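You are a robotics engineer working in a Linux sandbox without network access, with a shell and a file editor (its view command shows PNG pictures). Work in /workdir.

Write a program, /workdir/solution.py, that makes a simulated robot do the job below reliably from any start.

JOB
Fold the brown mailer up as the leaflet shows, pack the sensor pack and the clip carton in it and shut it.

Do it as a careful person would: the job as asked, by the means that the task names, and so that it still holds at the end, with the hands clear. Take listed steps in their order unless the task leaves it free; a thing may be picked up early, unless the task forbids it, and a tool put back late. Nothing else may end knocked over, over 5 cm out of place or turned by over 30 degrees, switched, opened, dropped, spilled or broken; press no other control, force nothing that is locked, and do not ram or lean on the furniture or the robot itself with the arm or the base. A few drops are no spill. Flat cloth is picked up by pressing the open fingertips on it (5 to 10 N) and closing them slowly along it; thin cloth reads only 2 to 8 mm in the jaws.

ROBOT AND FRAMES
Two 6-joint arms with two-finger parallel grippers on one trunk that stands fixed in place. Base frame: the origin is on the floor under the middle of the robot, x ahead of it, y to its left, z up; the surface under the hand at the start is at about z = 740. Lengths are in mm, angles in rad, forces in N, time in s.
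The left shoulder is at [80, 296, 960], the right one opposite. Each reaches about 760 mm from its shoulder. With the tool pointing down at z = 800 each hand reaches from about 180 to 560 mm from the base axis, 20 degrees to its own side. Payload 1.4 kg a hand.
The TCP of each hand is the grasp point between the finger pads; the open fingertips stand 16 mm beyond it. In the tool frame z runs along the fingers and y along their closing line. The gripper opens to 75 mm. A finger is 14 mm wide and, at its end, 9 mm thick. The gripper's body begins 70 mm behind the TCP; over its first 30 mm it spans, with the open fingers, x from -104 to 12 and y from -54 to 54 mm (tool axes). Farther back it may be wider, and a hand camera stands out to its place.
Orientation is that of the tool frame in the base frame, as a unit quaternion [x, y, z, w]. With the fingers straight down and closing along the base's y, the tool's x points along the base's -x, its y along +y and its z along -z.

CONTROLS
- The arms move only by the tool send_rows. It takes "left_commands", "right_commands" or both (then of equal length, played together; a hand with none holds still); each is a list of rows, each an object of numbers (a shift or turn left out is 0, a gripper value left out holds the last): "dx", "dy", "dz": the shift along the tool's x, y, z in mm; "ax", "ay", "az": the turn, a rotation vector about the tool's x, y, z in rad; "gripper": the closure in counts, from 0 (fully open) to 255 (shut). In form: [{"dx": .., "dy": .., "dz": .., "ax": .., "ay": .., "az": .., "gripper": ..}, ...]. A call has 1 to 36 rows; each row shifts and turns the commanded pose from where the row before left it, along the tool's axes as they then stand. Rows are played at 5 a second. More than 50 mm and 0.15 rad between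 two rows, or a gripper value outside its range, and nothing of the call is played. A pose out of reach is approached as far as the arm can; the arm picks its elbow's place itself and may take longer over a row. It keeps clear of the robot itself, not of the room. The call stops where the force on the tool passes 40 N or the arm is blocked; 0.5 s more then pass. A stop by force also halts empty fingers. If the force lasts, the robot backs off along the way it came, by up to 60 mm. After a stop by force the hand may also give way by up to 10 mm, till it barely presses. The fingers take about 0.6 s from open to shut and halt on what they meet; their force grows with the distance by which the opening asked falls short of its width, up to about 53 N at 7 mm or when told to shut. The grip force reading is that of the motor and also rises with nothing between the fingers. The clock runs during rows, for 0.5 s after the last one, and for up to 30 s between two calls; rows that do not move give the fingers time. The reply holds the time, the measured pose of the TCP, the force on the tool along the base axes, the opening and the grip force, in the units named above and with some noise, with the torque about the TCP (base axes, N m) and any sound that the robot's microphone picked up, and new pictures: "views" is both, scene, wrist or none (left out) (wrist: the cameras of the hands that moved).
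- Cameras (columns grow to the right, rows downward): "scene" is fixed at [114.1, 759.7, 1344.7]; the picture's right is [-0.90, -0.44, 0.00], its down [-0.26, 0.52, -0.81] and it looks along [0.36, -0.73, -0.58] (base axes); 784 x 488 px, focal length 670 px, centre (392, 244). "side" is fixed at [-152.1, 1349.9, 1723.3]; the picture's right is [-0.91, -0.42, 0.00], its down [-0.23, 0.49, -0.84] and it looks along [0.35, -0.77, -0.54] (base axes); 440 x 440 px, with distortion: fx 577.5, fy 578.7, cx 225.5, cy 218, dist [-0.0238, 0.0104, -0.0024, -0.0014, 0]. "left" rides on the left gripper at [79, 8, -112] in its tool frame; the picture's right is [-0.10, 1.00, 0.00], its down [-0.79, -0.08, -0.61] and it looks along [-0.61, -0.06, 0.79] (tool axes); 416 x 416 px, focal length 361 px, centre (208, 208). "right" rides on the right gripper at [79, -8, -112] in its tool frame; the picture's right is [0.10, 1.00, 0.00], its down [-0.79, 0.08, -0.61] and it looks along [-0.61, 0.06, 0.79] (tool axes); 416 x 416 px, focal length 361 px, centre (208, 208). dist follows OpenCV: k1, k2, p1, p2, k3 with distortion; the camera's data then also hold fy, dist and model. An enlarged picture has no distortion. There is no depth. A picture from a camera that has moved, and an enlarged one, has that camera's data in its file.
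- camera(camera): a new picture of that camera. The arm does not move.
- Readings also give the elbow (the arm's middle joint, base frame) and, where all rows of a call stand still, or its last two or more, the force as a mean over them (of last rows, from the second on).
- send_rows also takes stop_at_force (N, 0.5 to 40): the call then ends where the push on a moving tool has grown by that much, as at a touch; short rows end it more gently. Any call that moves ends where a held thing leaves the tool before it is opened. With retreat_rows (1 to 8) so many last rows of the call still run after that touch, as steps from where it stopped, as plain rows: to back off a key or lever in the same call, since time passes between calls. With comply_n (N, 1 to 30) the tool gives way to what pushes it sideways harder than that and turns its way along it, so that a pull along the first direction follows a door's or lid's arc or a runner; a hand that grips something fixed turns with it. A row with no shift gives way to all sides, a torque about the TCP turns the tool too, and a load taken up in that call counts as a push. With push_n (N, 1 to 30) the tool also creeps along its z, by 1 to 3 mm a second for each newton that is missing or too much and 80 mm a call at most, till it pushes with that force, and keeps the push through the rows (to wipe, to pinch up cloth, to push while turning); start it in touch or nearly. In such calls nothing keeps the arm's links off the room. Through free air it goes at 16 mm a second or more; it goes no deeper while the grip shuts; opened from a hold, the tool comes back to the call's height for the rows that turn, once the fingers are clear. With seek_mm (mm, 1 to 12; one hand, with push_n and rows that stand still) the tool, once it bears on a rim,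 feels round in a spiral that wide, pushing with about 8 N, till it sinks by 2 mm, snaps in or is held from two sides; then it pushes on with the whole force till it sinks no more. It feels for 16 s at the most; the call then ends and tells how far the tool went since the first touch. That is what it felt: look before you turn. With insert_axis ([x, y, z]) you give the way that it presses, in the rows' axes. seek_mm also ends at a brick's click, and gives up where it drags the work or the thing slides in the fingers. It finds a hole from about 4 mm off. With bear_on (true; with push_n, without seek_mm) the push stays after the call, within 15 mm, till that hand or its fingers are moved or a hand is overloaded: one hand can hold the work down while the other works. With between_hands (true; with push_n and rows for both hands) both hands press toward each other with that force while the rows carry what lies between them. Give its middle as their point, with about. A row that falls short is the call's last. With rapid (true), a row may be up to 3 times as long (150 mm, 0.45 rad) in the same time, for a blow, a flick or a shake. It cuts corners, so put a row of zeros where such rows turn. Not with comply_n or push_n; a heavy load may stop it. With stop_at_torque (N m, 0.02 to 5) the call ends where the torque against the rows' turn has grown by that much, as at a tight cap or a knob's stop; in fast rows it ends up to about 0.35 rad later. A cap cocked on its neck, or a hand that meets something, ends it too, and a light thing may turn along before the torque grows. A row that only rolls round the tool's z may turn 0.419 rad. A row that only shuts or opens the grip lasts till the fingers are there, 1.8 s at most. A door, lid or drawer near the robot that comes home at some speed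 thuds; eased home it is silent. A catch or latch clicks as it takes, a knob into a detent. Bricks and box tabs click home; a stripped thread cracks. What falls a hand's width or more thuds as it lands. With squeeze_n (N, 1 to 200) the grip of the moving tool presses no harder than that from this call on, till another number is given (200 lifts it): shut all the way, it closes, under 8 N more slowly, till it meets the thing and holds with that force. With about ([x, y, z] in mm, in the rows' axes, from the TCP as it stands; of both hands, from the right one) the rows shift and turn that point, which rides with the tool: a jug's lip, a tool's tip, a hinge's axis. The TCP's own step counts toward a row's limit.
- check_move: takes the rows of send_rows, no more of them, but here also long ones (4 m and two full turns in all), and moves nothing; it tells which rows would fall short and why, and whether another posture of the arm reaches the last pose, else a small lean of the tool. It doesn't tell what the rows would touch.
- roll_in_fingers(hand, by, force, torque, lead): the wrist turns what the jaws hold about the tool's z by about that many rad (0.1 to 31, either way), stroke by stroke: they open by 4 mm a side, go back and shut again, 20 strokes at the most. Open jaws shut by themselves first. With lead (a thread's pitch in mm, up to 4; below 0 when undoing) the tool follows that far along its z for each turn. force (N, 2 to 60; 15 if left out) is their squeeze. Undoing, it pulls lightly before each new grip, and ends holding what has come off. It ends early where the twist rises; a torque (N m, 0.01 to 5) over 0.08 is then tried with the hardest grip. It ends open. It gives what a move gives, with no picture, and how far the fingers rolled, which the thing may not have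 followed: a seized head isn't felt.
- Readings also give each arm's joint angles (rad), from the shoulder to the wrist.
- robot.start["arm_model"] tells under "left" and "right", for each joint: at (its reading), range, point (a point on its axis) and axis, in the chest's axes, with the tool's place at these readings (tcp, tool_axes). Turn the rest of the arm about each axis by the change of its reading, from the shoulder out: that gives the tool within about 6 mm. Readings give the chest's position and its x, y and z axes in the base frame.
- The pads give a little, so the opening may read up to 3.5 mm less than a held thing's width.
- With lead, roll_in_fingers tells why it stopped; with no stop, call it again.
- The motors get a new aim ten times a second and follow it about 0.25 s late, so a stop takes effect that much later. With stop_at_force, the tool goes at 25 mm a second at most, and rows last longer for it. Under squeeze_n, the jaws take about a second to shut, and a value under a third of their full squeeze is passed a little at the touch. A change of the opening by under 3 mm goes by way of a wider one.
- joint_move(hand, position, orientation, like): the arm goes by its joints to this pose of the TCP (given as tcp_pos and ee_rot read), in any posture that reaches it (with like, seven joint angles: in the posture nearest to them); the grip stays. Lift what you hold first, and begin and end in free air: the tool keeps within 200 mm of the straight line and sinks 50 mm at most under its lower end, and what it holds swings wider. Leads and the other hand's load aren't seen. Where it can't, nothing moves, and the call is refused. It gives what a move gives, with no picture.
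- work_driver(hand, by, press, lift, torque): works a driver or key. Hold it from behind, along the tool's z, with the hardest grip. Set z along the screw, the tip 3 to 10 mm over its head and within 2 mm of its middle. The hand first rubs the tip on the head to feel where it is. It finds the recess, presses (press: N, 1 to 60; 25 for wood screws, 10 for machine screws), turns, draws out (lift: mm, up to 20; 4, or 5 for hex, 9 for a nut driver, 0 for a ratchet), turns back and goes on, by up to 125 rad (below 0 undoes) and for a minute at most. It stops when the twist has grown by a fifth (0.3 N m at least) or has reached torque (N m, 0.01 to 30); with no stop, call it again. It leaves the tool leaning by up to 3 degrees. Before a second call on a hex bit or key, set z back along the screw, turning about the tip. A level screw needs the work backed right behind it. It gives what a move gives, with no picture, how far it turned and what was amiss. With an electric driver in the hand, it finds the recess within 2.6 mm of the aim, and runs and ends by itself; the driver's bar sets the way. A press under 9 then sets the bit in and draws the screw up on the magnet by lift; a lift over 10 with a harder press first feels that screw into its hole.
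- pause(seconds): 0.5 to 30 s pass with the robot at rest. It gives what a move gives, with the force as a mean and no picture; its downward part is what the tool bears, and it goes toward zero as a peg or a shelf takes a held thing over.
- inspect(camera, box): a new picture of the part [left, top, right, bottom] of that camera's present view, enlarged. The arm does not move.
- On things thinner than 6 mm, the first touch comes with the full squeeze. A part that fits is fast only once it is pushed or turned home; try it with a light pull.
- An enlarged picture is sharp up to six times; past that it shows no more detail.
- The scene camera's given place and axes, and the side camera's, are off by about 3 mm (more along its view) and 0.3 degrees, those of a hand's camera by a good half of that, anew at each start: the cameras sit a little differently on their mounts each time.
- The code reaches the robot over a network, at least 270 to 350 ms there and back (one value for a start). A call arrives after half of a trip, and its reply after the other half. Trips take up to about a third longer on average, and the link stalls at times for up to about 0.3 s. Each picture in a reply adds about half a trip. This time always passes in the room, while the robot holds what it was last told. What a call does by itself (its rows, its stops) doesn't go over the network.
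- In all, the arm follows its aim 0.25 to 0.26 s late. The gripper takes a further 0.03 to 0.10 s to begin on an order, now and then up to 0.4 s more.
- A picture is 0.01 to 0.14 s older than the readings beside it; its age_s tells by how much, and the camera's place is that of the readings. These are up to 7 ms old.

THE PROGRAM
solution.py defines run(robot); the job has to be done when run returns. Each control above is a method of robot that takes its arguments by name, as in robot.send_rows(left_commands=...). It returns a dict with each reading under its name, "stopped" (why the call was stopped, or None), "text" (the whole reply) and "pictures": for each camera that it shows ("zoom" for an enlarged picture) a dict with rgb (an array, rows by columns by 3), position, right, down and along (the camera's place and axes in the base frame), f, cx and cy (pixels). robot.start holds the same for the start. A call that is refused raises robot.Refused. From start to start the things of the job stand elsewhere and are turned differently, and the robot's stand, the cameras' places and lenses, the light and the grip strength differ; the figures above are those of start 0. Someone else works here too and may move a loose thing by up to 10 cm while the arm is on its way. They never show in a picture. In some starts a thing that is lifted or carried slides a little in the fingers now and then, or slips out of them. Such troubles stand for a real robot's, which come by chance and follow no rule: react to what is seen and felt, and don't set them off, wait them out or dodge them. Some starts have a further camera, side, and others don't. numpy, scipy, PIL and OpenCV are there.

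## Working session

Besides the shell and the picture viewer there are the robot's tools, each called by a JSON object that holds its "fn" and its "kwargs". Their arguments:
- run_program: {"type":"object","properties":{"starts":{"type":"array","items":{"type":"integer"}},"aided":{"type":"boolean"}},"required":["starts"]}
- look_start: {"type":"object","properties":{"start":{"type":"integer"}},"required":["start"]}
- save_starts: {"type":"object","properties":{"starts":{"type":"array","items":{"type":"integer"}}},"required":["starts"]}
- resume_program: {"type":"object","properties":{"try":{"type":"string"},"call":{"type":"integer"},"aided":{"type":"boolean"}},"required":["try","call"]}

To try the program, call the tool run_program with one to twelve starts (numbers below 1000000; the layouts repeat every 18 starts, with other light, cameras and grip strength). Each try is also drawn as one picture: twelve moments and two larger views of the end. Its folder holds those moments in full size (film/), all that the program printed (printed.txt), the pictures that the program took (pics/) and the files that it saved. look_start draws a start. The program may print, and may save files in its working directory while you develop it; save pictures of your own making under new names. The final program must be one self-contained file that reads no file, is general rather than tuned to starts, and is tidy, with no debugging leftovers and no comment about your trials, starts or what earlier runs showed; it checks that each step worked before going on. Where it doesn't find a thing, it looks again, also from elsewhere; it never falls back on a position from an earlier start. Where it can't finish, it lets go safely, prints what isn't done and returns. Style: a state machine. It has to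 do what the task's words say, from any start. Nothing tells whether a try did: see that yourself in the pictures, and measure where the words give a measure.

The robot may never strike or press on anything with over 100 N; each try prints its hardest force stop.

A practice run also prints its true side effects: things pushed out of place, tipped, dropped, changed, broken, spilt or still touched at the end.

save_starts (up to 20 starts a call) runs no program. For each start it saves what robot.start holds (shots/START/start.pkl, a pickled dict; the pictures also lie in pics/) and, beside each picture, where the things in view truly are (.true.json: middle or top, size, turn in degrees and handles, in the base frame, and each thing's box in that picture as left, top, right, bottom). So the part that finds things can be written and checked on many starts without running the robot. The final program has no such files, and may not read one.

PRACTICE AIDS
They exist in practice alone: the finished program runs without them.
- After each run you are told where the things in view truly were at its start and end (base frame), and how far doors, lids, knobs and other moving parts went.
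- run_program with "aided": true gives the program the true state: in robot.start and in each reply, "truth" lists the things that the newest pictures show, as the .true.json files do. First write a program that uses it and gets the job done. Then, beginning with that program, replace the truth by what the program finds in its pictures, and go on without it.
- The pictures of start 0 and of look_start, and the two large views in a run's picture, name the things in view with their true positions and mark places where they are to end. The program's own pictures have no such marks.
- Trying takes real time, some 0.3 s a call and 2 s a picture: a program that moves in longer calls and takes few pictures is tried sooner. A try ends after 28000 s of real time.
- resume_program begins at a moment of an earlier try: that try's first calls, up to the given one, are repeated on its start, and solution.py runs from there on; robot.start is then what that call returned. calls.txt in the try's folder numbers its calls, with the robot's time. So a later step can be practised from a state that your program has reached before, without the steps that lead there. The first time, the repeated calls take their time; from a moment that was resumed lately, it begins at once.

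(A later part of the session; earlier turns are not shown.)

```bash
cd /workdir && wc -l src/* && cat src/f_job.py
```

```text
   160 src/a_arm.py
   178 src/b_hands.py
   186 src/c_model.py
   384 src/d_eyes.py
   128 src/dbg.py
   127 src/e_plan.py
   965 src/f_job.py
  2128 total
# ---------------------------------------------------------------- the job

PLATFORM = (165.0, 865.0)
TRUNK = [(0, 0, z) for z in range(900, 1400, 50)] + [(60, 300, 910), (60, -300, 910), (70, 300, 960), (70, -300, 960)]
PACKING_PLACE = Placed((420, 0), -90)
SEARCH_SPOTS = [(400, 350), (400, -330), (420, 0), (520, 200), (520, -200), (280, 200), (280, -200), (500, 480), (500, -450)]
WALLS = ('front', 'back', 'lid', 'tuck')
EARS = {side: ('back_ear' + side, 'front_ear' + side) for side in SIGN}
SIDE_WALL = {side: ('outer' + side, 'top' + side, 'inner' + side) for side in SIGN}


class Mover:
    """Gets the hands about without touching anything, and looks at the work."""

    def __init__(self, robot):
        self.hands = Hands(robot)
        self.eyes = Eyes(robot, self.hands)
        self.box, self.items, self.load, self.contents = None, {}, {}, []
        self.depth, self.tabs, self.visits = 585.0, dict.fromkeys(SIGN, 0), Counter()

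    def obstacles(self, *shapes):
        """Points of the items and of the card's raised parts, as it is and in these further shapes."""
        card = [box.raised() for box in (self.box,) + shapes if box]
        return np.vstack([np.zeros((0, 3))] + card + [item_points(*item) for item in self.items.items()])

    def clearance(self, hand, way, opening=0.0, things=(), other=()):
        """How far (mm) an arm in this pose stays from the robot, the table, the leaflet, things and the other arm."""
        C, r = arm_balls(hand, way.tcp(), way.R, opening)
        off_tip = np.linalg.norm(C - way.tcp() - way.R @ TIP, axis=1) > 42 + opening / 5
        gaps = [(np.hypot(np.maximum(C[:, 0] - PLATFORM[0], 0), np.maximum(C[:, 2] - PLATFORM[1], 0)) - r).min(),
                (cdist(C[:-28], np.vstack([TRUNK, C[-7:]])).min(1) - r[:-28]).min() - 62,
                2 * (C[:, 2] - r - TABLE_Z)[off_tip].min(),
                (self.depth + 10 + 0.3 * (C[:, 2] - TABLE_Z) - C[:, 0] - r).min()]
        if len(things):
            gaps += [2 * tool_gap(way, opening, things), (cdist(C[-28:-7], things).min(1) - r[-28:-7]).min()]
            if hand in self.load:
                gaps.append(cdist(way.tcp() + self.load[hand] @ way.R.T, things).min())
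        return min(gaps + [ball_gap((C, r), balls) - 5 for balls in other])

    def room(self, hand, way, *surroundings):
        """The lesser of the clearance and of the way left to the joints' ends."""
        margin = 250 * self.hands.margin(hand, way)
        if margin < 0:
            return margin - 100
        return min(margin, self.clearance(hand, way, *surroundings)) + min(margin, 60) / 30 - 2

    def least_room(self, hand, ways, *surroundings):
        return min(self.room(hand, way, *surroundings) for way in ways)

    def lifted(self, hand, way, height, along):
        """A pose over this one, or back along the tool from it, leaning as far as the wrist needs to at that height."""
        back, radial = unit(UP - along * way.R[:, 2]), unit((way.tcp() - (60, 300 * SIDE[hand], 0)) * [1, 1, 0])
        tip = way.tcp() + way.R @ TIP
        tip = tip + max(0, TABLE_Z + height - tip[2]) / back[2] * back
        options = [(Way(tip, rot(np.radians(lean) * np.cross(radial, UP)) @ way.R), lean) for lean in (0, 12, 24, 36)]
        return best(options, lambda o: min(self.hands.margin(hand, o[0]), 0.03) - o[1] / 1000)[0][0]

    def travel(self, hand, way):
        """Brings a hand to a pose by the shortest route that, but for its ends, stays well clear of the work and the other arm."""
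        hands = self.hands
        if hands.margin(hand, way) < -0.1:
            raise Snag('the %s hand cannot reach there' % hand)
        start, other = hands.goal[hand].shifted(0), hands.goal[OTHER[hand]]
        around = hands.gap(hand), self.obstacles(), [arm_balls(OTHER[hand], other.tcp(), other.R, hands.gap(OTHER[hand]))]
        ends = [(w.tcp(), self.clearance(hand, w, *around)) for w in (start, way)]

        def spare(pose):
            wanted = min([35] + [gap + 0.25 * np.linalg.norm(pose.tcp() - p) for p, gap in ends])
            return self.clearance(hand, pose, *around) - wanted + 250 * min(0, hands.margin(hand, pose))

        found = []
        for height, along in [(0, 0)] + list(product((90, 130, 170, 210, 250), (0, 3))):
            route = [self.lifted(hand, w, height, along) for w in (start, way) if height] + [way]
            found.append((min(spare(w) for a, b in zip([start] + route, route) for w in joint_line(hand, a, b)), route))
            if found[-1][0] > -4:
                break
        score, route = max(found, key=lambda pair: pair[0])
        say('tight %s %.0f' % (hand, score), when=score < -14)
        hands.swing(hand, *route)

    def rest(self, *hands):
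        for hand in hands or SIDE:
            way = Way(np.array([300, 340 * SIDE[hand], 930.0]), DOWN)
            if np.linalg.norm(self.hands.goal[hand].tcp() - way.tcp()) > 20:
                self.travel(hand, way)

    def rise(self, hand, by=70):
        goal = self.hands.goal[hand]
        self.hands.move(6, **{hand: [goal.shifted(0), goal.shifted(10 * UP)]})
        self.hands.move(25, **{hand: goal.shifted(by * UP)})

    def let_go(self, hand, opening=40):
        self.hands.grip(**{hand: opening})
        self.hands.move(12, **{hand: self.hands.goal[hand].backed(50)})
        self.rest(hand)

    def back_off(self):
        """Frees the hands from whatever they touch."""
        hands = self.hands
        for hand in SIDE:
            try:
                if hands.point(hand)[2] < TABLE_Z + 185:
                    hands.resync(hand)
                    hands.grip(**{hand: min(75, hands.gap(hand) + 14)})
                    self.rise(hand, max(25, TABLE_Z + 90 - hands.point(hand)[2]))
            except Snag as snag:
                print('backing off:', snag)
        for hand in SIDE:
            try:
                self.rest(hand)
            except Snag as snag:
                print('backing off:', snag)

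    def views_from(self, hand, ways):
        self.rest(OTHER[hand])
        views = []
        for way in ways:
            self.travel(hand, way)
            views += self.eyes.hand_views(hand)
        return views

    def views_of_mailer(self):
        """Pictures from both sides, from the front and from the fixed cameras."""
        self.rest()
        self.hands.grip(left=0, right=0)
        target, things, views = self.box.points().mean(0) + 25 * UP, self.obstacles(), []
        for hand, s in SIDE.items():
            ways = []
            for azimuth, distance in ((-80, 410), (-15, 380)):
                options = [(looking_at(target, tool(s * azimuth + turn, tilt), distance + more), abs(turn) / 3 + abs(tilt - 20) / 2 + more / 8)
                           for turn in (-25, 0, 25) for tilt in (10, 20, 35) for more in (0, 50)]
                (way, _), _ = best(options, lambda o: min(self.room(hand, o[0], 0, things), 45) - o[1])
                if self.room(hand, way, 0, things) > 8:
                    ways.append(way)
            views += self.views_from(hand, ways)
        self.rest()
        return views + self.eyes.fixed_views()

    def locked(self, side):
        return self.tabs[side] >= 2 and self.box.angle['outer' + side] > 75

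    def look(self, *panels):
        """Fits the mailer's place and the angles of these panels; if it is not where it should be, looks again where it seems to be."""
        for _ in range(3 * bool(self.box)):
            found, match = self.eyes.fit_mailer(self.views_of_mailer(), self.box, panels)
            seen, self.box = match > 0.5 and found.near(self.box, 45, 20), found if match > 0.3 else self.box
            for side in filter(self.locked, SIGN):
                self.box = self.box.folded(**dict.fromkeys(SIDE_WALL[side] + EARS[side], 90))
            if seen:
                return
            panels += WALLS
        if self.box and match < 0.5:
            raise Snag('the mailer is not seen clearly')

    def spot(self, name, views):
        supports = [place for other, place in self.items.items() if other != name] + [self.box] * len(self.contents)
        return self.eyes.spot_item(name, views, supports)

    def overlook(self, hand, target):
        """A pose from which the hand's camera looks steeply down on a place."""
        things = self.obstacles()
        options = [(looking_at(target, tool(azimuth, tilt), 340), tilt) for azimuth in range(-90, 91, 30) for tilt in (-15, 0, 15, 30)]
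        return best(options, lambda o: min(self.room(hand, o[0], 75, things), 40) - o[1] / 3)[0][0]

    def find(self, name):
        """Looks for an item where it was last seen, and then all over the table."""
        last = [self.items.pop(name).centre] if name in self.items else []
        for spot in last + [np.array([x, y, TABLE_Z]) for x, y in SEARCH_SPOTS]:
            hand = 'left' if spot[1] > 0 else 'right'
            self.hands.grip(**{hand: 75})
            place = self.spot(name, self.views_from(hand, [self.overlook(hand, spot)]))
            if place:
                self.items[name] = place
                return place
        raise Snag('the %s is nowhere to be seen' % name)

    def survey(self):
        """Finds the flat blank and the items, and measures the arms' offsets on the blank's outline."""
        hands, eyes = self.hands, self.eyes
        hands.grip(left=0, right=0)
        self.rest()
        views = eyes.fixed_views()
        for hand, s in SIDE.items():
            views += self.views_from(hand, [looking_at((420, y, TABLE_Z), tool(azimuth * s, 5), 400) for y, azimuth in ((300 * s, 0), (50 + 30 * s, -45))])
        box = search_table(views, Mailer((0, 0), 0))[0]
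        eyes.calibrate(views, box, (45, 35, 25, 16, 10, 6, 4))
        self.depth = max(self.depth, box.points()[:, 0].max() + 15)
        close = [view for hand in SIDE for view in self.views_from(hand, self.calibration_ways(hand, box))]
        quality = eyes.calibrate(views + close, box, (16, 10, 6, 4, 3, 3))
        say('quality %.2f' % quality)
        if quality < 0.4:
            raise Snag('the blank is not seen clearly')
        self.box = box
        for name in ITEM_SIZE:
            place = self.spot(name, views)
            if place:
                self.items[name] = place
            self.depth = max(self.depth, self.find(name).centre[0] + 60)

    def calibration_ways(self, hand, box, count=10):
        """Poses that show the blank to the hand's camera, as unlike each other as can be."""
        options = []
        for k, (azimuth, tilt, roll) in enumerate(product(range(-150, 151, 30), (5, 25, 45), range(-135, 181, 45))):
            way = looking_at(box.at(0, 40), tool(azimuth, tilt, roll), (230, 330)[k % 2])
            if way.p[2] > TABLE_Z + 0.55 * (230, 330)[k % 2] and way.tcp()[2] > TABLE_Z + 85 and self.room(hand, way) > 35:
                options.append(way)
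        if not options:
            return []
        q = np.array([ik(hand, w.tcp(), w.R)[0] for w in options])
        chosen = [int(np.linalg.norm(q - q.mean(0), axis=1).argmin())]
        while len(chosen) < min(count, len(options)):
            chosen.append(int(cdist(q, q[chosen]).min(1).argmax()))
        return [options[i] for i in sorted(chosen, key=lambda i: q[i, 5])]


class Folder(Mover):
    """The steps of the job, one method each."""

    def touch_down(self, hand, way, force, height=70):
        """Sets the fingertips down from above and keeps them pressed; tells how much higher than expected they met something."""
        self.travel(hand, way.shifted(height * UP))
        self.hands.move(20, **{hand: way.shifted(18 * UP)})
        try:
            self.hands.move(5, settle=1, **{hand: [way.shifted(-3 * UP), way.shifted(-2 * UP, -force * UP)]})
        except Snag:
            self.hands.move(5, settle=1, **{hand: way.shifted(-2 * UP, -0.75 * force * UP)})
        return self.hands.point(hand, sole(way.R))[2] - (way.tcp() + way.R @ sole(way.R))[2]

    def holding_way(self, hand, points, work, things):
        """The roomiest way to press on one of these points while the other hand goes through `work`, and its room."""
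        other = [arm_balls(OTHER[hand], w.tcp(), w.R, w.opening or 0) for w in work]
        turns = [tool(azimuth, tilt, roll) for azimuth in range(-150, 151, 25) for tilt in (15, 30, 45) for roll in (-90, -45, 0, 45, 90)]
        way, _ = best((Way(p, R, at=sole(R)) for p in points for R in turns),
                      lambda w: min(40, self.room(hand, w, 0, things, other)) - 10 * w.R[2, 2])
        say('holder %.0f' % self.room(hand, way, 0, things, other), when=self.room(hand, way, 0, things, other) < 15)
        return way, self.room(hand, way, 0, things, other)

    def pry(self, hand, flap, R, to, preload):
        """Raises the edge of a flat flap by friction, while the other hand holds the blank."""
        hands = self.hands
        level = self.touch_down(hand, flap.edge(R, 0, 12), 3, 50)
        flap.hinge = flap.hinge + np.clip(level, -3, 3) * UP
        hands.move(3, settle=1, **{hand: [flap.edge(R, 0, 0, 3, 3), flap.edge(R, 0, 0, 3, 5.5)]})
        say('edge %.1f' % level, hand)
        hands.move(2, **{hand: [flap.edge(R, 0, 0, 0, preload + 0.5), flap.edge(R, 500 / flap.length, 0, 0, preload)]})
        hands.move(flap.length / 15, **{hand: [flap.edge(R, a, 0, 0, f) for a, f in np.linspace((12, preload), (to, 3), 5)]})
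        say('pried', hand)
        hands.move(10, **{hand: hands.goal[hand].shifted(min(6.4 * flap.length ** 0.5, flap.length - 25) * flap.out)})
        hands.move(20, **{hand: hands.goal[hand].shifted(40 * UP)})
        self.rise(OTHER[hand])

    # ---- getting hold of the blank

    def front_plan(self, tilts, path, end):
        """The best hand, section of the front wall and tool for this path, the other hand's hold, and the room that they have."""
        box, things, plans = self.box, self.obstacles(self.box.folded(front=end)), []

        def score(hand, along, tilt, roll, skew):
            wall = Flap(box, 'front', along)
            ways = path(wall, wall.turn(tilt, roll, skew))
            digging = max(0, -wall.out @ compliance(hand, ways[0]) @ UP) * (tilt < 0)
            room = self.least_room(hand, ways, 0, things[things[:, 2] < TABLE_Z + 18] if not box.angle['front'] else ())
            return min(room, 35) - 20 * digging - abs(tilt - tilts[0]) / 4 - abs(skew) / 4 - abs(along) / 20

        for hand in SIDE:
            (along, *turn), room = best(product((-55, -35, 35, 55), tilts, (90, -90), (-20, 0, 20)), lambda o: score(hand, *o))
            if room > 0:
                wall = Flap(box, 'front', along)
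                points = [box.at(x, y, 2) for x in (-50, 0, 50) for y in ((-10, 0) if end < 90 else (0, 12))]
                hold, hold_room = self.holding_way(OTHER[hand], points, path(wall, wall.turn(*turn)), things)
< truncated lines 280-681 >
...       hands.move(8, settle=2, **{hand: leave.shifted(66 * UP)})
        hands.move(10, settle=1, **{hand: leave})
        hands.grip(**{hand: width + 7})
        say('laid', hand)
        self.rise(hand, 76)

    def park(self, name):
        """Lays an item aside, clear of the blank and of the hands' work."""
        s = np.sign(self.find(name).centre[1])
        things = np.vstack([item_points(*item) for item in self.items.items() if item[0] != name] + [self.box.points()])
        spots = [Placed((x, s * y), 0) for x in (370, 410, 450, 490) for y in (410, 435, 460)]
        self.move_item(name, best(spots, lambda p: min(cdist(item_points(name, p), things).min(), 90) - np.hypot(*(p.centre[:2] - (410, 410 * s))) / 4)[0])
        self.find(name)

    def note_packed(self, name):
        """Looks whether the item lies in the box, clear of the places of the wings and the tuck flap."""
        corners = self.box.local(item_points(name, self.find(name)))[:, :2]
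        if (np.abs(corners - [0, 4]) < (65, 39.5)).all():
            self.contents.append(name)
            del self.items[name]

    def pack(self, name):
        self.find(name)
        self.move_item(name, Placed(self.box.at(0, 1), self.box.yaw, TABLE_Z + 2 + 17 * len(self.contents)))

    # ---- the lid

    def fold_wings(self):
        """Both hands fold the wings in at once, so that their pushes cancel, and bring the lid upright."""
        hands, box = self.hands, self.box
        rest = box.angle['lid']

        def contact(side, lid, wing, slide):
            shape, R = box.folded(lid=lid, **{'wing' + side: wing}), leaning(box, 45 * SIGN[side], 22)
            normal, down = shape.normal('wing' + side), unit(box.way(0, -0.3, -1))
            steep = normal @ R[:, 2] > 0
            point = shape.on('wing' + side, SIGN[side] * (108 if steep else 127), 186, 0)
            lever = np.cross(box.way(1, 0), point - shape.on('lid', 0, 111.4))
            push = (0.6 * wing + 5) / (31 if steep else 50) * normal * (wing > 0)
            push = push + np.clip((min(lid - rest, 55) - push @ lever) / max(down @ lever, 20), 0, 1.2) * down
            return Way(point - box.way(0, slide), R, push, support(R, normal) - (0, 0, 0 if steep else 16))

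        marks = ((rest, 0, 0), (rest + 10, 15, 0), (rest + 20, 32, 0), (-16, 50, 1), (-12, 70, 3), (-6, 88, 6), (0, 100, 8),
                 (14, 102, 10), (28, 104, 10), (45, 106, 10))
        ways = {hand: [contact(side, max(lid, rest), max(wing, box.angle['wing' + side]), slide) for lid, wing, slide in marks]
                for side, hand in HAND_AT.items()}
        for side, hand in HAND_AT.items():
            self.travel(hand, ways[hand][0].shifted(box.way(40 * SIGN[side], 0, 0)))
            hands.move(10, **{hand: ways[hand][0].shifted(box.way(8 * SIGN[side], 0, -4))})
        hands.move(6, settle=1, **ways)
        say('wings', 'left')
        hands.move(8, **{hand: [contact(side, *m) for m in ((20, 100, 12), (0, 90, 14))] for side, hand in HAND_AT.items()})
        hands.move(8, **{hand: hands.goal[hand].shifted(box.way(45 * SIGN[side], 0, 15)) for side, hand in HAND_AT.items()})
        self.box = box.moved(box.at(0, -18), box.yaw).folded(lid=-5, wingR=58, wingL=58)

    def fold_tuck(self):
        """Pinches the tuck flap of the upright lid and turns it over, while the other hand holds the box down by its load."""
        hands, box = self.hands, self.box

        def grasp(lid, fold, lean, load=1.0):
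            shape = box.folded(lid=lid, tuck=fold)
            turn = rot(np.radians(box.angle['back'] - 90 + lid + fold) * box.way(1, 0))
            return Way(shape.on('tuck', 20 + (lean - 45) / 3, 233), turn @ leaning(box, lean, 0, 90), -load * fold / 90 * shape.normal('lid'))

        lid, fold = box.angle['lid'], box.angle['tuck']
        marks = [(np.interp(a, (fold, 85), (lid, -28)), a) for a in np.linspace(fold, 114, 10)]
        lean, _ = best((45, 50, 55, 65), lambda lean: min(
            self.least_room('right', [grasp(*marks[0], lean).backed(45)] + [grasp(*m, lean) for m in marks]), 15) - lean / 10)
        start, ways = grasp(lid, fold, lean, 0), [grasp(*m, lean) for m in marks[1:]]
        points = [box.at(x, -8, 36) for x in (-20, 0)]
        self.touch_down('left', self.holding_way('left', points, [start] + ways[::2], self.box.raised())[0], 7)
        hands.grip(right=50)
        self.travel('right', start.backed(45))
        hands.move(10, settle=1, right=start)
        hands.grip(30, right=0)
        hands.move(8, settle=1, right=ways)
        say('over %s' % lean, 'right')
        hands.wait(10)
        hands.move(8, settle=1, right=[grasp(-14, 88, lean, 0), grasp(0, 66, lean, 0)])
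        self.box = box.folded(lid=0, tuck=60)
        self.let_go('right')
        self.rise('left', 60)

    def lower_lid(self):
        """Each hand straddles a corner of the lid, keeps the wing in with one finger and brings the lid down with the other.

        Once the wings are between the side walls, one hand presses the lid down till its crease gives."""
        hands, box = self.hands, self.box

        def corner(side, lid, wing, slide, opening=42):
            s, shape = SIGN[side], box.folded(lid=lid, **{'wing' + side: wing})
            R, normal = leaning(box, 45 * s, 0, -s * np.interp(lid, (3, 60), (45, 22))), shape.normal('wing' + side)
            push = 0.045 * max(0, wing - box.angle['wing' + side]) * normal + 0.015 * (lid - box.angle['lid']) * unit(shape.normal('lid') - UP)
            at = 7 * np.tanh(8 * normal @ R[:, 0]), -s * (21 + (opening - 42) / 8), 16
            return Way(shape.on('wing' + side, s * 107, 180, 0) - box.way(0, slide), R, push, at, opening)

        def top(lid, force):
            return on_face(box.folded(lid=lid), 'lid', -28, 182, leaning(box, -45, -8), force).shifted(box.way(0, -8), force * box.folded(lid=lid).normal('lid'))

        def release(hand):
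            hands.grip(**{hand: 60})
            hands.move(10, **{hand: hands.goal[hand].backed(55)})
            hands.grip(**{hand: 0})

        rest = box.angle['lid']
        first = {hand: corner(side, rest, box.angle['wing' + side], 0, 62) for side, hand in HAND_AT.items()}
        hands.grip(left=62, right=62)
        for hand, way in first.items():
            self.travel(hand, way.backed(60))
        hands.move(10, settle=1, **first)
        marks = [(max(lid, rest), *more) for lid, *more in ((rest, 80, 0), (5, 100, 2), (20, 107, 6), (40, 110, 8), (60, 108, 8))]
        hands.move(5, settle=1, **{hand: [corner(side, *m) for m in marks] for side, hand in HAND_AT.items()})
        say('lowered', 'left')
        self.box = box.folded(lid=60, wingR=88, wingL=88)
        release('left')
        hands.move(12, left=top(58, 0).shifted(box.way(0, 12, 22)))
        hands.move(5, settle=1, left=top(58, 1.2))
        release('right')
        self.rest('right')
        hands.move(4, settle=2, left=[top(72, 2), top(86, 2.5)])
        say('pressed', 'left')
        hands.wait(10)
        self.rise('left', 90)

    def tuck_in(self):
        """One hand stands behind the box while the other pushes the tuck flap in behind the front wall."""
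        hands, box = self.hands, self.box
        R, rest, lid = leaning(box, 25, 12, 90), box.angle['tuck'], box.angle['lid']

        def tuck(lid, fold, closing=0.0):
            shape = box.folded(lid=lid, tuck=fold)
            point, creases = shape.on('tuck', 0, 252, 0), [shape.on('lid', 0, y) for y in (111.4, 216.2)]
            return Way(point, R, linkage_push(point, creases, (closing, 2 * (fold - rest)), box.way(1, 0)), support(R, box.way(0, 1, -1)))

        stop = on_face(box, 'back', 0, 98, leaning(box, -38, -12, -90), 0).shifted(box.way(0, 2))
        self.travel('left', stop.shifted(box.way(-30, 15, 35)))
        hands.move(10, settle=1, left=[stop.shifted(box.way(0, 12)), stop])
        self.travel('right', tuck(lid, rest).backed(35))
        hands.move(8, settle=1, right=tuck(lid, rest))
        hands.move(4, settle=1, left=[stop.shifted(0, box.way(0, -push)) for push in (1, 2, 2.5)],
                   right=[tuck(lid - 2, max(rest, 72)), tuck(56, 90, -30), tuck(56, 106)])
        say('over', 'right')
        hands.move(4, settle=1, right=[tuck(66, 108, 60), tuck(73, 106, 80)])
        say('in', 'right')
        hands.move(6, left=stop.shifted(box.way(0, 10)), right=hands.goal['right'].shifted(box.way(0, -20, 10)))
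        hands.move(15, left=stop.shifted(box.way(-40, 15, 45)), right=hands.goal['right'].shifted(box.way(20, -25, 70)))
        self.box = box.folded(lid=73, tuck=94)

    def press_lid(self):
        """Presses the lid down flush with the walls."""
        hands, box = self.hands, self.box

        def top(lid, force):
            return on_face(box.folded(lid=lid), 'lid', 0, 200, leaning(box, 15, 15, 90), force)

        self.travel('right', top(box.angle['lid'], 0).shifted(25 * UP))
        flush = 180 - box.angle['back']
        hands.move(4, settle=2, right=[top(box.angle['lid'], 0), top(flush - 7, 3), top(flush, 4)])
        say('shut', 'right')
        hands.wait(10)
        self.rise('right')
        self.box = box.folded(lid=flush, tuck=84)


class Job(Folder):
    """The state machine: a state is a step and the looks at its result, and what they show decides the next."""

    TRIES = 6

    def __init__(self, robot):
        super().__init__(robot)
        self.stage = 0
        see_front, see_walls = partial(self.look, 'front'), partial(self.look, *WALLS, 'back_earR', 'back_earL')
        see_sides = partial(self.look, *WALLS, *EARS['R'], *EARS['L'], *SIDE_WALL['R'], *SIDE_WALL['L'])
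        see_lid, see_wings = partial(self.look, *WALLS), partial(self.look, *WALLS, 'wingR', 'wingL')
        self.states = {
            'survey': (self.survey,),
            'pry front wall': (self.pry_front, see_front),
            'raise front wall': (self.raise_front, see_front),
            'carry to fold': (lambda: self.carry(self.folding_place()), see_front),
            'fold back wall': (self.fold_back_wall, see_walls),
            'lean lid back': (self.lean_lid_back, see_walls),
            'fold front wall': (self.fold_front_wall, see_walls),
            'carry to pack': (partial(self.carry, PACKING_PLACE), see_walls),
            'fold wings': (self.fold_wings, see_wings),
            'fold tuck': (self.fold_tuck, see_wings),
            'lower lid': (self.lower_lid, see_wings),
            'tuck in': (self.tuck_in, see_lid),
            'press lid': (self.press_lid, see_lid),
        }
        for side in SIGN:
            self.states.update({
                'fold ears ' + side: (partial(self.fold_ears, side), see_sides),
                'square walls ' + side: (partial(self.square_walls, side), see_sides),
                'pry side ' + side: (partial(self.pry_side, side), see_sides),
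                'roll side ' + side: (partial(self.roll_side, side), see_sides),
            })
        for name in ITEM_SIZE:
            self.states.update({
                'park ' + name: (partial(self.park, name), self.look),
                'pack ' + name: (partial(self.pack, name), see_lid, partial(self.note_packed, name)),
            })
        self.stages = [('the table is not surveyed and cleared', self.next_to_clear),
                       ('the front and back walls are not up', self.next_for_walls),
                       ('the side walls are not locked', self.next_for_sides),
                       ('the items are not packed', self.next_to_pack),
                       ('the lid is not shut', self.next_to_shut)]

    def next_to_clear(self):
        if not self.box or len(self.items) < len(ITEM_SIZE) and not self.visits['park sensor pack'] + self.visits['park clip carton']:
            return 'survey'
        for name in ITEM_SIZE:
            place = self.items.get(name)
            if not place or abs(place.centre[1]) < 385 or cdist(item_points(name, place), self.box.points()).min() < 30:
                return 'park ' + name

    def next_for_walls(self):
        angle = self.box.angle
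        if angle['front'] < 9:
            return 'pry front wall'
        if angle['back'] < 50:
            if angle['front'] < 35:
                return 'raise front wall'
            return 'fold back wall' if self.box.near(self.folding_place(), 16, 7) else 'carry to fold'
        if angle['lid'] > -25:
            return 'lean lid back'
        if angle['front'] < 74 and not self.visits['carry to pack']:
            return 'fold front wall'
        if not self.box.near(PACKING_PLACE, 14, 5):
            return 'carry to pack'

    def astray(self):
        return not self.box.near(PACKING_PLACE, 28, 9)

    def next_for_sides(self):
        angle = self.box.angle
        open_sides = [side for side in SIGN if not self.locked(side)]
        if self.astray():
            return 'carry to pack'
        for side in open_sides:
            if min(angle[ear] for ear in EARS[side]) < (80 if self.visits['fold ears ' + side] < 2 else 70):
                return 'fold ears ' + side
        for side in open_sides:
            if min(angle['front'], angle['back']) < 81 and angle['outer' + side] < 30 and self.visits['square walls ' + side] < 2:
                return 'square walls ' + side
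        for side in open_sides:
            return ('pry side ' if sum(angle[panel] for panel in SIDE_WALL[side]) < 9 else 'roll side ') + side

    def next_to_pack(self):
        for name in ITEM_SIZE:
            if name not in self.contents:
                return 'carry to pack' if self.astray() else 'pack ' + name

    def next_to_shut(self):
        angle = self.box.angle
        if angle['lid'] < 15 and not self.box.near(Placed(PACKING_PLACE.at(0, -12), PACKING_PLACE.yaw), 32, 9):
            return 'carry to pack'
        if min(angle['wingR'], angle['wingL']) < 35 or angle['lid'] < -22:
            return 'fold wings'
        if angle['tuck'] < 40:
            return 'fold tuck'
        if angle['lid'] < 45:
            return 'lower lid'
        if angle['tuck'] < 74:
            return 'tuck in'
        if angle['lid'] + angle['back'] < 175:
            return 'press lid'

    def next_state(self):
            state = self.stages[self.stage][1]()
            if state:
                return state
            self.stage += 1

    def run(self):
        state = self.next_state()
        while state and self.visits[state] < self.TRIES:
            self.visits[state] += 1
            mark(state)
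            for action in self.states[state]:
                try:
                    action()
                except Snag as snag:
                    print('%s: %s' % (state, snag))
                    self.back_off()
            state = self.next_state()
        self.back_off()
        for undone, _ in self.stages[self.stage:]:
            print('Not done:', undone)


def run(robot):
    Job(robot).run()
```

```bash
cd /workdir && cat src/a_arm.py src/b_hands.py
```

```text
"""Folds the mailer as its leaflet shows, packs the sensor pack and the clip carton in it, and shuts it.

The job is a state machine (Job.run): each state does one step, looks at the result and names the next state.
Lengths are in mm and forces in N; the mailer's angles are in degrees, the joints' in rad.
"""
import re
from collections import Counter
from dataclasses import dataclass, replace
from functools import cached_property, lru_cache, partial
from itertools import product

import cv2
import numpy as np
from scipy.spatial.distance import cdist
from scipy.spatial.transform import Rotation

# ---------------------------------------------------------------- geometry

TABLE_Z = 740.0
UP = np.array([0, 0, 1.0])
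DOWN = np.diag([-1.0, 1.0, -1.0])


def unit(v):
    return np.asarray(v, float) / np.linalg.norm(v)


def rot(v):
    return cv2.Rodrigues(np.array(v, float))[0]


def rotvec(R):
    return Rotation.from_matrix(R).as_rotvec()


def rot_z(a):
    c, s = np.cos(a), np.sin(a)
    return np.array([[c, -s, 0], [s, c, 0], [0, 0, 1.0]])


def heading(v):
    return np.degrees(np.arctan2(v[1], v[0]))


def wrap(degrees, period=360):
    return (degrees + period / 2) % period - period / 2


def tool(azimuth, tilt=0.0, roll=0.0):
    """Fingers down, leaning by tilt so that they point toward azimuth; roll is about the vertical before the lean (degrees)."""
    az, t, r = np.radians([azimuth, tilt, roll])
    return rot_z(az) @ rot([0, -t, 0]) @ rot_z(r) @ DOWN


def best(options, score):
    """The option with the highest score, and that score."""
    return max(((option, score(option)) for option in options), key=lambda pair: pair[1])


# ---------------------------------------------------------------- the arms

SIDE = {'left': 1.0, 'right': -1.0}
OTHER = {'left': 'right', 'right': 'left'}
Q_LO = np.array([-2.583, -1.536, 0.035, -1.536, 0.035, -2.059])
Q_HI = np.array([3.019, 2.059, 3.054, 1.536, 3.107, 2.059])
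Q_REF = np.array([0, 0, np.pi / 2, np.pi / 2, np.pi / 2, 0])
LINK_MASS = np.array([0, 1.47, 0.98, 0.47, 0.4, 0.7])


def chain(hand, q):
    """A point on each joint's axis and the TCP, the axes, and the tool's orientation."""
    s = SIDE[hand]
    pts = np.array([[60, 0, 919.1], [80, 0, 960], [80, 0, 1224], [325, 0, 1284], [325, 0, 1210], [325, 0, 1174.7], [281, 0, 1043.7]])
    pts[:, 1] = 300 * s
    axes = np.array([[0, 0, -s], [0, 1, 0], [0, 1, 0], [0, 1, 0], [s, 0, 0], [0, 0, s]], float)
    R = DOWN
    for j in range(6):
        turn = rot(axes[j] * (q[j] - Q_REF[j]))
        pts[j + 1:] = (pts[j + 1:] - pts[j]) @ turn.T + pts[j]
        axes[j + 1:] = axes[j + 1:] @ turn.T
        R = turn @ R
    return pts, axes, R


def fk(hand, q):
    pts, _, R = chain(hand, q)
    return pts[6], R


def ik(hand, p, R, offsets=0.0):
    """Joint angles for a tool pose and how far inside the joints' ranges they lie (below 0: out of reach)."""
    s = SIDE[hand]
    w = p - R @ [44.0, 0, 166.3] - [60, 300 * s, 960]
    yaw = np.arctan2(w[1], w[0])
    T = rot_z(-yaw) @ R
    z = T[:, 2]
    pitch = np.arctan2(-z[0], -z[2])
    lean = np.arcsin(np.clip(z[1], -1, 1))
    rest = (rot([0, pitch, 0]) @ rot([lean, 0, 0])).T @ T @ DOWN.T
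    roll = np.arctan2(rest[1, 0], rest[0, 0])
    r = np.hypot(w[0], w[1]) - 20 + 74 * np.sin(pitch)
    h = w[2] + 74 * np.cos(pitch)
    a, b, d = 264.0, np.hypot(245, 60), np.hypot(r, h)
    bend = np.arccos(np.clip((d * d - a * a - b * b) / (2 * a * b), -1, 1))
    q2 = np.arctan2(r, h) - np.arctan2(b * np.sin(bend), a + b * np.cos(bend))
    q3 = bend + np.arctan2(60, 245)
    q = np.array([-s * yaw, q2, q3, pitch + np.pi - q2 - q3, np.pi / 2 + s * lean, s * roll]) - offsets
    return q, min((q - Q_LO).min(), (Q_HI - q).min(), (a + b - d) / 100)


def foot_pose(hand, error):
    """The turn and shift by which an arm's foot stands off its nominal place."""
    foot, turn = np.array([60, 300 * SIDE[hand], 919.0]), rot(error[9:])
    return turn, foot + error[6:9] - turn @ foot


def true_fk(hand, q, error):
    """As fk, for an arm with this error: six joint offsets, and the shift and turn of its foot."""
    (p, R), (turn, shift) = fk(hand, q + error[:6]), foot_pose(hand, error)
    return shift + turn @ p, turn @ R


def true_ik(hand, p, R, error):
    turn, shift = foot_pose(hand, error)
    return ik(hand, turn.T @ (p - shift), turn.T @ R, error[:6])


def weight_torque(hand, q):
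    pts, axes, R = chain(hand, q)
    centres = np.vstack([pts[0], (pts[1:4] + pts[2:5]) / 2, pts[5], pts[6] + R @ [-40, 0, -90]])
    masses = np.cumsum(LINK_MASS[::-1])[::-1, None]
    levers = np.cumsum((LINK_MASS[:, None] * centres)[::-1], 0)[::-1] - masses * pts[:6]
    return (axes * np.cross(levers / 1000, -9.81 * UP)).sum(1)


@lru_cache
def tool_balls(opening):
    half = opening / 2
    rail = max(32, half + 3)
    parts = [((0, y, 8), (-4, y + 10 * np.sign(y), -55), 7.5) for y in (-half - 3, half + 3)]
    parts += [((-8, y, 0), (-90, y + 8 * np.sign(y), -58), 8) for y in (-half - 4, half + 4)]
    parts += [((x, -rail, -78), (x, rail, -78), 15) for x in (-6, -48, -88)]
    parts += [((-44, 0, -100), (-44, 0, -175), 31), ((-85, 0, -95), (-85, 0, -100), 15)]
    parts += [((0, 0, -120), (82, 0, -118), 12), ((82, 0, -116), (84, 0, -118), 19)]
    return np.vstack([np.linspace(a, b, 7) for a, b, _ in parts]), np.repeat([r for _, _, r in parts], 7)


def arm_balls(hand, p, R, opening=0.0):
    """The gripper and the arm behind it as balls: centres and radii. The last 28 are the arm's, of them the last 7 the upper arm's."""
    pts, axes, _ = chain(hand, ik(hand, p, R)[0])
    out = axes[4] * SIDE[hand]
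    links = np.linspace([pts[4] + 35 * out, pts[3], pts[2], pts[1]], [pts[4] + 62 * out, pts[4], pts[3], pts[2]], 7, axis=1)
    C, r = tool_balls(round(opening))
    return np.vstack([p + C @ R.T, *links]), np.r_[r, np.repeat([45, 50, 45, 45], 7)]


def ball_gap(a, b):
    return (cdist(a[0], b[0]) - a[1][:, None] - b[1]).min()


# ---------------------------------------------------------------- moving the hands

STIFFNESS = np.array([80, 80, 80, 10, 10, 10.0])
FRICTION_LAG = np.radians([0.15, 0.45, 0.4, 0.25, 0.14, 0.16])
DRIFT_GAIN = np.array([0.5, 0.25, 0.25, 0.35, 0.5, 0.5])
FLEX = 0.1
TIP = (0.0, 0.0, 16.0)
ROW_KEYS = ('dx', 'dy', 'dz', 'ax', 'ay', 'az')


class Snag(Exception):
    """A step did not go as planned."""


class Slip(Snag):
    """What lay between the fingers has left them."""


@dataclass
class Way:
    """The tool's point `at` lies at `p` and pushes with `push`; with `opening`, the fingers follow along."""
    p: np.ndarray
    R: np.ndarray
    push: np.ndarray = (0.0, 0.0, 0.0)
    at: np.ndarray = TIP
    opening: float = None

    def tcp(self):
        return self.p - self.R @ self.at

    def shifted(self, by, push=(0.0, 0.0, 0.0)):
        return replace(self, p=self.p + by, push=push)

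    def backed(self, by):
        return self.shifted(-by * self.R[:, 2])

    def toward(self, other, u):
        start = self.tcp() + self.R @ other.at
        R = self.R @ rot(u * rotvec(self.R.T @ other.R))
        opening = None if None in (self.opening, other.opening) else (1 - u) * self.opening + u * other.opening
        return Way(start + u * (other.p - start), R, (1 - u) * np.array(self.push) + u * np.array(other.push), other.at, opening)


def joint_line(hand, start, end):
    a, b = (ik(hand, w.tcp(), w.R)[0] for w in (start, end))
    n = int(np.abs((b - a) / [0.08, 0.08, 0.08, 0.12, 0.12, 0.13]).max()) + 1
    return [Way(*fk(hand, a + (b - a) * (k + 1) / n), at=(0, 0, 0)) for k in range(n - 1)] + [end]


def compliance(hand, way):
    """How far the tool's point gives way, in mm for each N."""
    pts, axes, _ = chain(hand, ik(hand, way.tcp(), way.R)[0])
    levers = np.cross(axes, way.p - pts[:6])
    return levers.T / STIFFNESS @ levers / 1000


class Hands:
    """Moves the tools in true coordinates, allowing for the joints' offsets, softness and friction."""

    def __init__(self, robot):
        self.robot, self.reply, self.clicks = robot, robot.start, 0
        self.offset = {h: np.zeros(12) for h in SIDE}
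        self.command, self.opening, self.goal, self.lag = {}, {}, {}, {}
        for hand in SIDE:
            self.resync(hand)

    def reading(self, hand):
        return np.array(self.reply[hand + '_tcp_pos'], float), Rotation.from_quat(self.reply[hand + '_ee_rot']).as_matrix()

    def joints(self, hand):
        """The joint angles with their flex under weight and load, but without their offsets."""
        q = ik(hand, *self.reading(hand))[0]
        return q + FLEX * (weight_torque(hand, q) / STIFFNESS + q - ik(hand, *self.command[hand])[0])

    def pose(self, hand):
        return true_fk(hand, self.joints(hand), self.offset[hand])

    def point(self, hand, at=TIP):
        p, R = self.pose(hand)
        return p + R @ at

    def gap(self, hand):
        return self.reply[hand + '_finger_gap']

    def margin(self, hand, way):
        """How far inside its joints' ranges the arm is in this pose."""
        return true_ik(hand, way.tcp(), way.R, self.offset[hand])[1]

    def resync(self, hand):
        self.command[hand], self.opening[hand] = self.reading(hand), self.gap(hand)
        self.goal[hand] = Way(self.point(hand), self.pose(hand)[1])
        self.lag[hand] = np.zeros(6)

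    def recalibrate(self, hand, offset):
        self.offset[hand] = offset
        self.goal[hand] = Way(self.point(hand), self.pose(hand)[1])

    def move(self, step, settle=0, **ways):
        """Straight lines through the given ways, `step` mm a row; two hands go in time with each other."""
        ways = {h: w if isinstance(w, list) else [w] for h, w in ways.items()}
        paths, last = {h: [] for h in ways}, {h: replace(self.goal[h], opening=self.opening[h]) for h in ways}
        for i in range(max(map(len, ways.values()))):
            ahead = {h: w[min(i, len(w) - 1)] for h, w in ways.items()}
            need = [[np.linalg.norm(w.p - last[h].toward(w, 0).p) / step,
                     np.linalg.norm(rotvec(last[h].R.T @ w.R)) / min(0.12, step / 80),
                     np.linalg.norm(np.subtract(w.push, last[h].push)) / 2.5,
                     0 if None in (w.opening, last[h].opening) else abs(w.opening - last[h].opening) / step] for h, w in ahead.items()]
            n = max(1, int(np.ceil(np.max(need) - 0.01)))
            for hand, way in ahead.items():
                paths[hand] += [last[hand].toward(way, (k + 1) / n) for k in range(n)]
            last = ahead
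        self._play(paths, step <= 15, settle)

    def swing(self, hand, *ways):
        """A quick move through free air, straight in the joints from each pose to the next."""
        legs = zip((self.goal[hand],) + ways, ways)
        self._play({hand: [w for a, b in legs for w in joint_line(hand, a, b) + [b]]}, False, 1)
        aim, reached = ik(hand, *self.command[hand])[0], ik(hand, *self.reading(hand))[0]
        self.command[hand] = fk(hand, aim + DRIFT_GAIN * np.clip(reached - aim, -0.03, 0.03))

    def grip(self, squeeze=200, **openings):
        self._send({h: [self._closure(h, w)] for h, w in openings.items()}, squeeze_n=squeeze)

    def wait(self, seconds):
        self.reply = self.robot.pause(seconds=seconds)
        if self.reply['stopped']:
            for hand in SIDE:
                self.resync(hand)
            raise Snag('the arm was stopped: %s' % self.reply['stopped'])

    def picture(self, *hands):
        self._send({h: [{'dx': 0.0}] * 2 for h in hands}, views='wrist')
        return self.reply['pictures']

    def _closure(self, hand, opening):
        self.opening[hand] = opening
        return {'gripper': float(np.clip(255 * (1 - opening / 75), 0, 255))}

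    def _aim(self, hand, way, slow):
        """The pose to command so that the tool comes to lie, and push, as the way says."""
        before, q = (true_ik(hand, w.tcp(), w.R, self.offset[hand])[0] for w in (self.goal[hand], way))
        self.lag[hand] = np.clip(self.lag[hand] + 2 * (q - before), -FRICTION_LAG, FRICTION_LAG)
        self.goal[hand] = replace(way, opening=None)
        pts, axes, _ = chain(hand, q)
        torque = np.cross(axes, pts[6] + way.R @ way.at - pts[:6]) @ way.push / 1000
        give = ((1 + FLEX) * torque - FLEX * weight_torque(hand, q)) / STIFFNESS
        return fk(hand, np.clip(q + slow * self.lag[hand] + give, Q_LO + 0.02, Q_HI - 0.02))

    def _play(self, paths, slow, settle):
        rows = {h: [] for h in paths}
        for ways in zip(*paths.values()):
            steps = {}
            for hand, way in zip(paths, ways):
                (p0, R0), (p1, R1) = self.command[hand], self._aim(hand, way, slow)
                steps[hand] = R0.T @ (p1 - p0), rotvec(R0.T @ R1)
                self.command[hand] = p1, R1
            n = max(int(max(np.linalg.norm(d) / 49, np.linalg.norm(a) / 0.149)) + 1 for d, a in steps.values())
            for (hand, (d, a)), way in zip(steps.items(), ways):
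                rows[hand] += [dict(zip(ROW_KEYS, np.r_[rot(a * i / n).T @ d / n, a / n].tolist())) for i in range(n)]
                if way.opening is not None and abs(way.opening - self.opening[hand]) > 3.2:
                    rows[hand][-1].update(self._closure(hand, way.opening))
        self._send({h: r + [{'dx': 0.0}] * settle for h, r in rows.items()})

    def _send(self, rows, **options):
        for i in range(0, max(map(len, rows.values())), 36):
            try:
                self.reply = self.robot.send_rows(**{h + '_commands': r[i:i + 36] for h, r in rows.items()}, **options)
                self.clicks += self.reply['text'].count('click')
                short = np.array(re.findall(r'short by ([\d.]+) mm and ([\d.]+) rad', self.reply['text']), float).reshape(-1, 2).sum(0)
                trouble = self.reply['stopped'] or ((short > (4, 0.09)).any() and 'a pose was out of reach')
            except self.robot.Refused as refusal:
                trouble = refusal
            if trouble:
                for hand in rows:
                    self.resync(hand)
                raise (Slip if 'left the tool' in str(trouble) else Snag)('the arm was stopped: %s' % trouble)
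```

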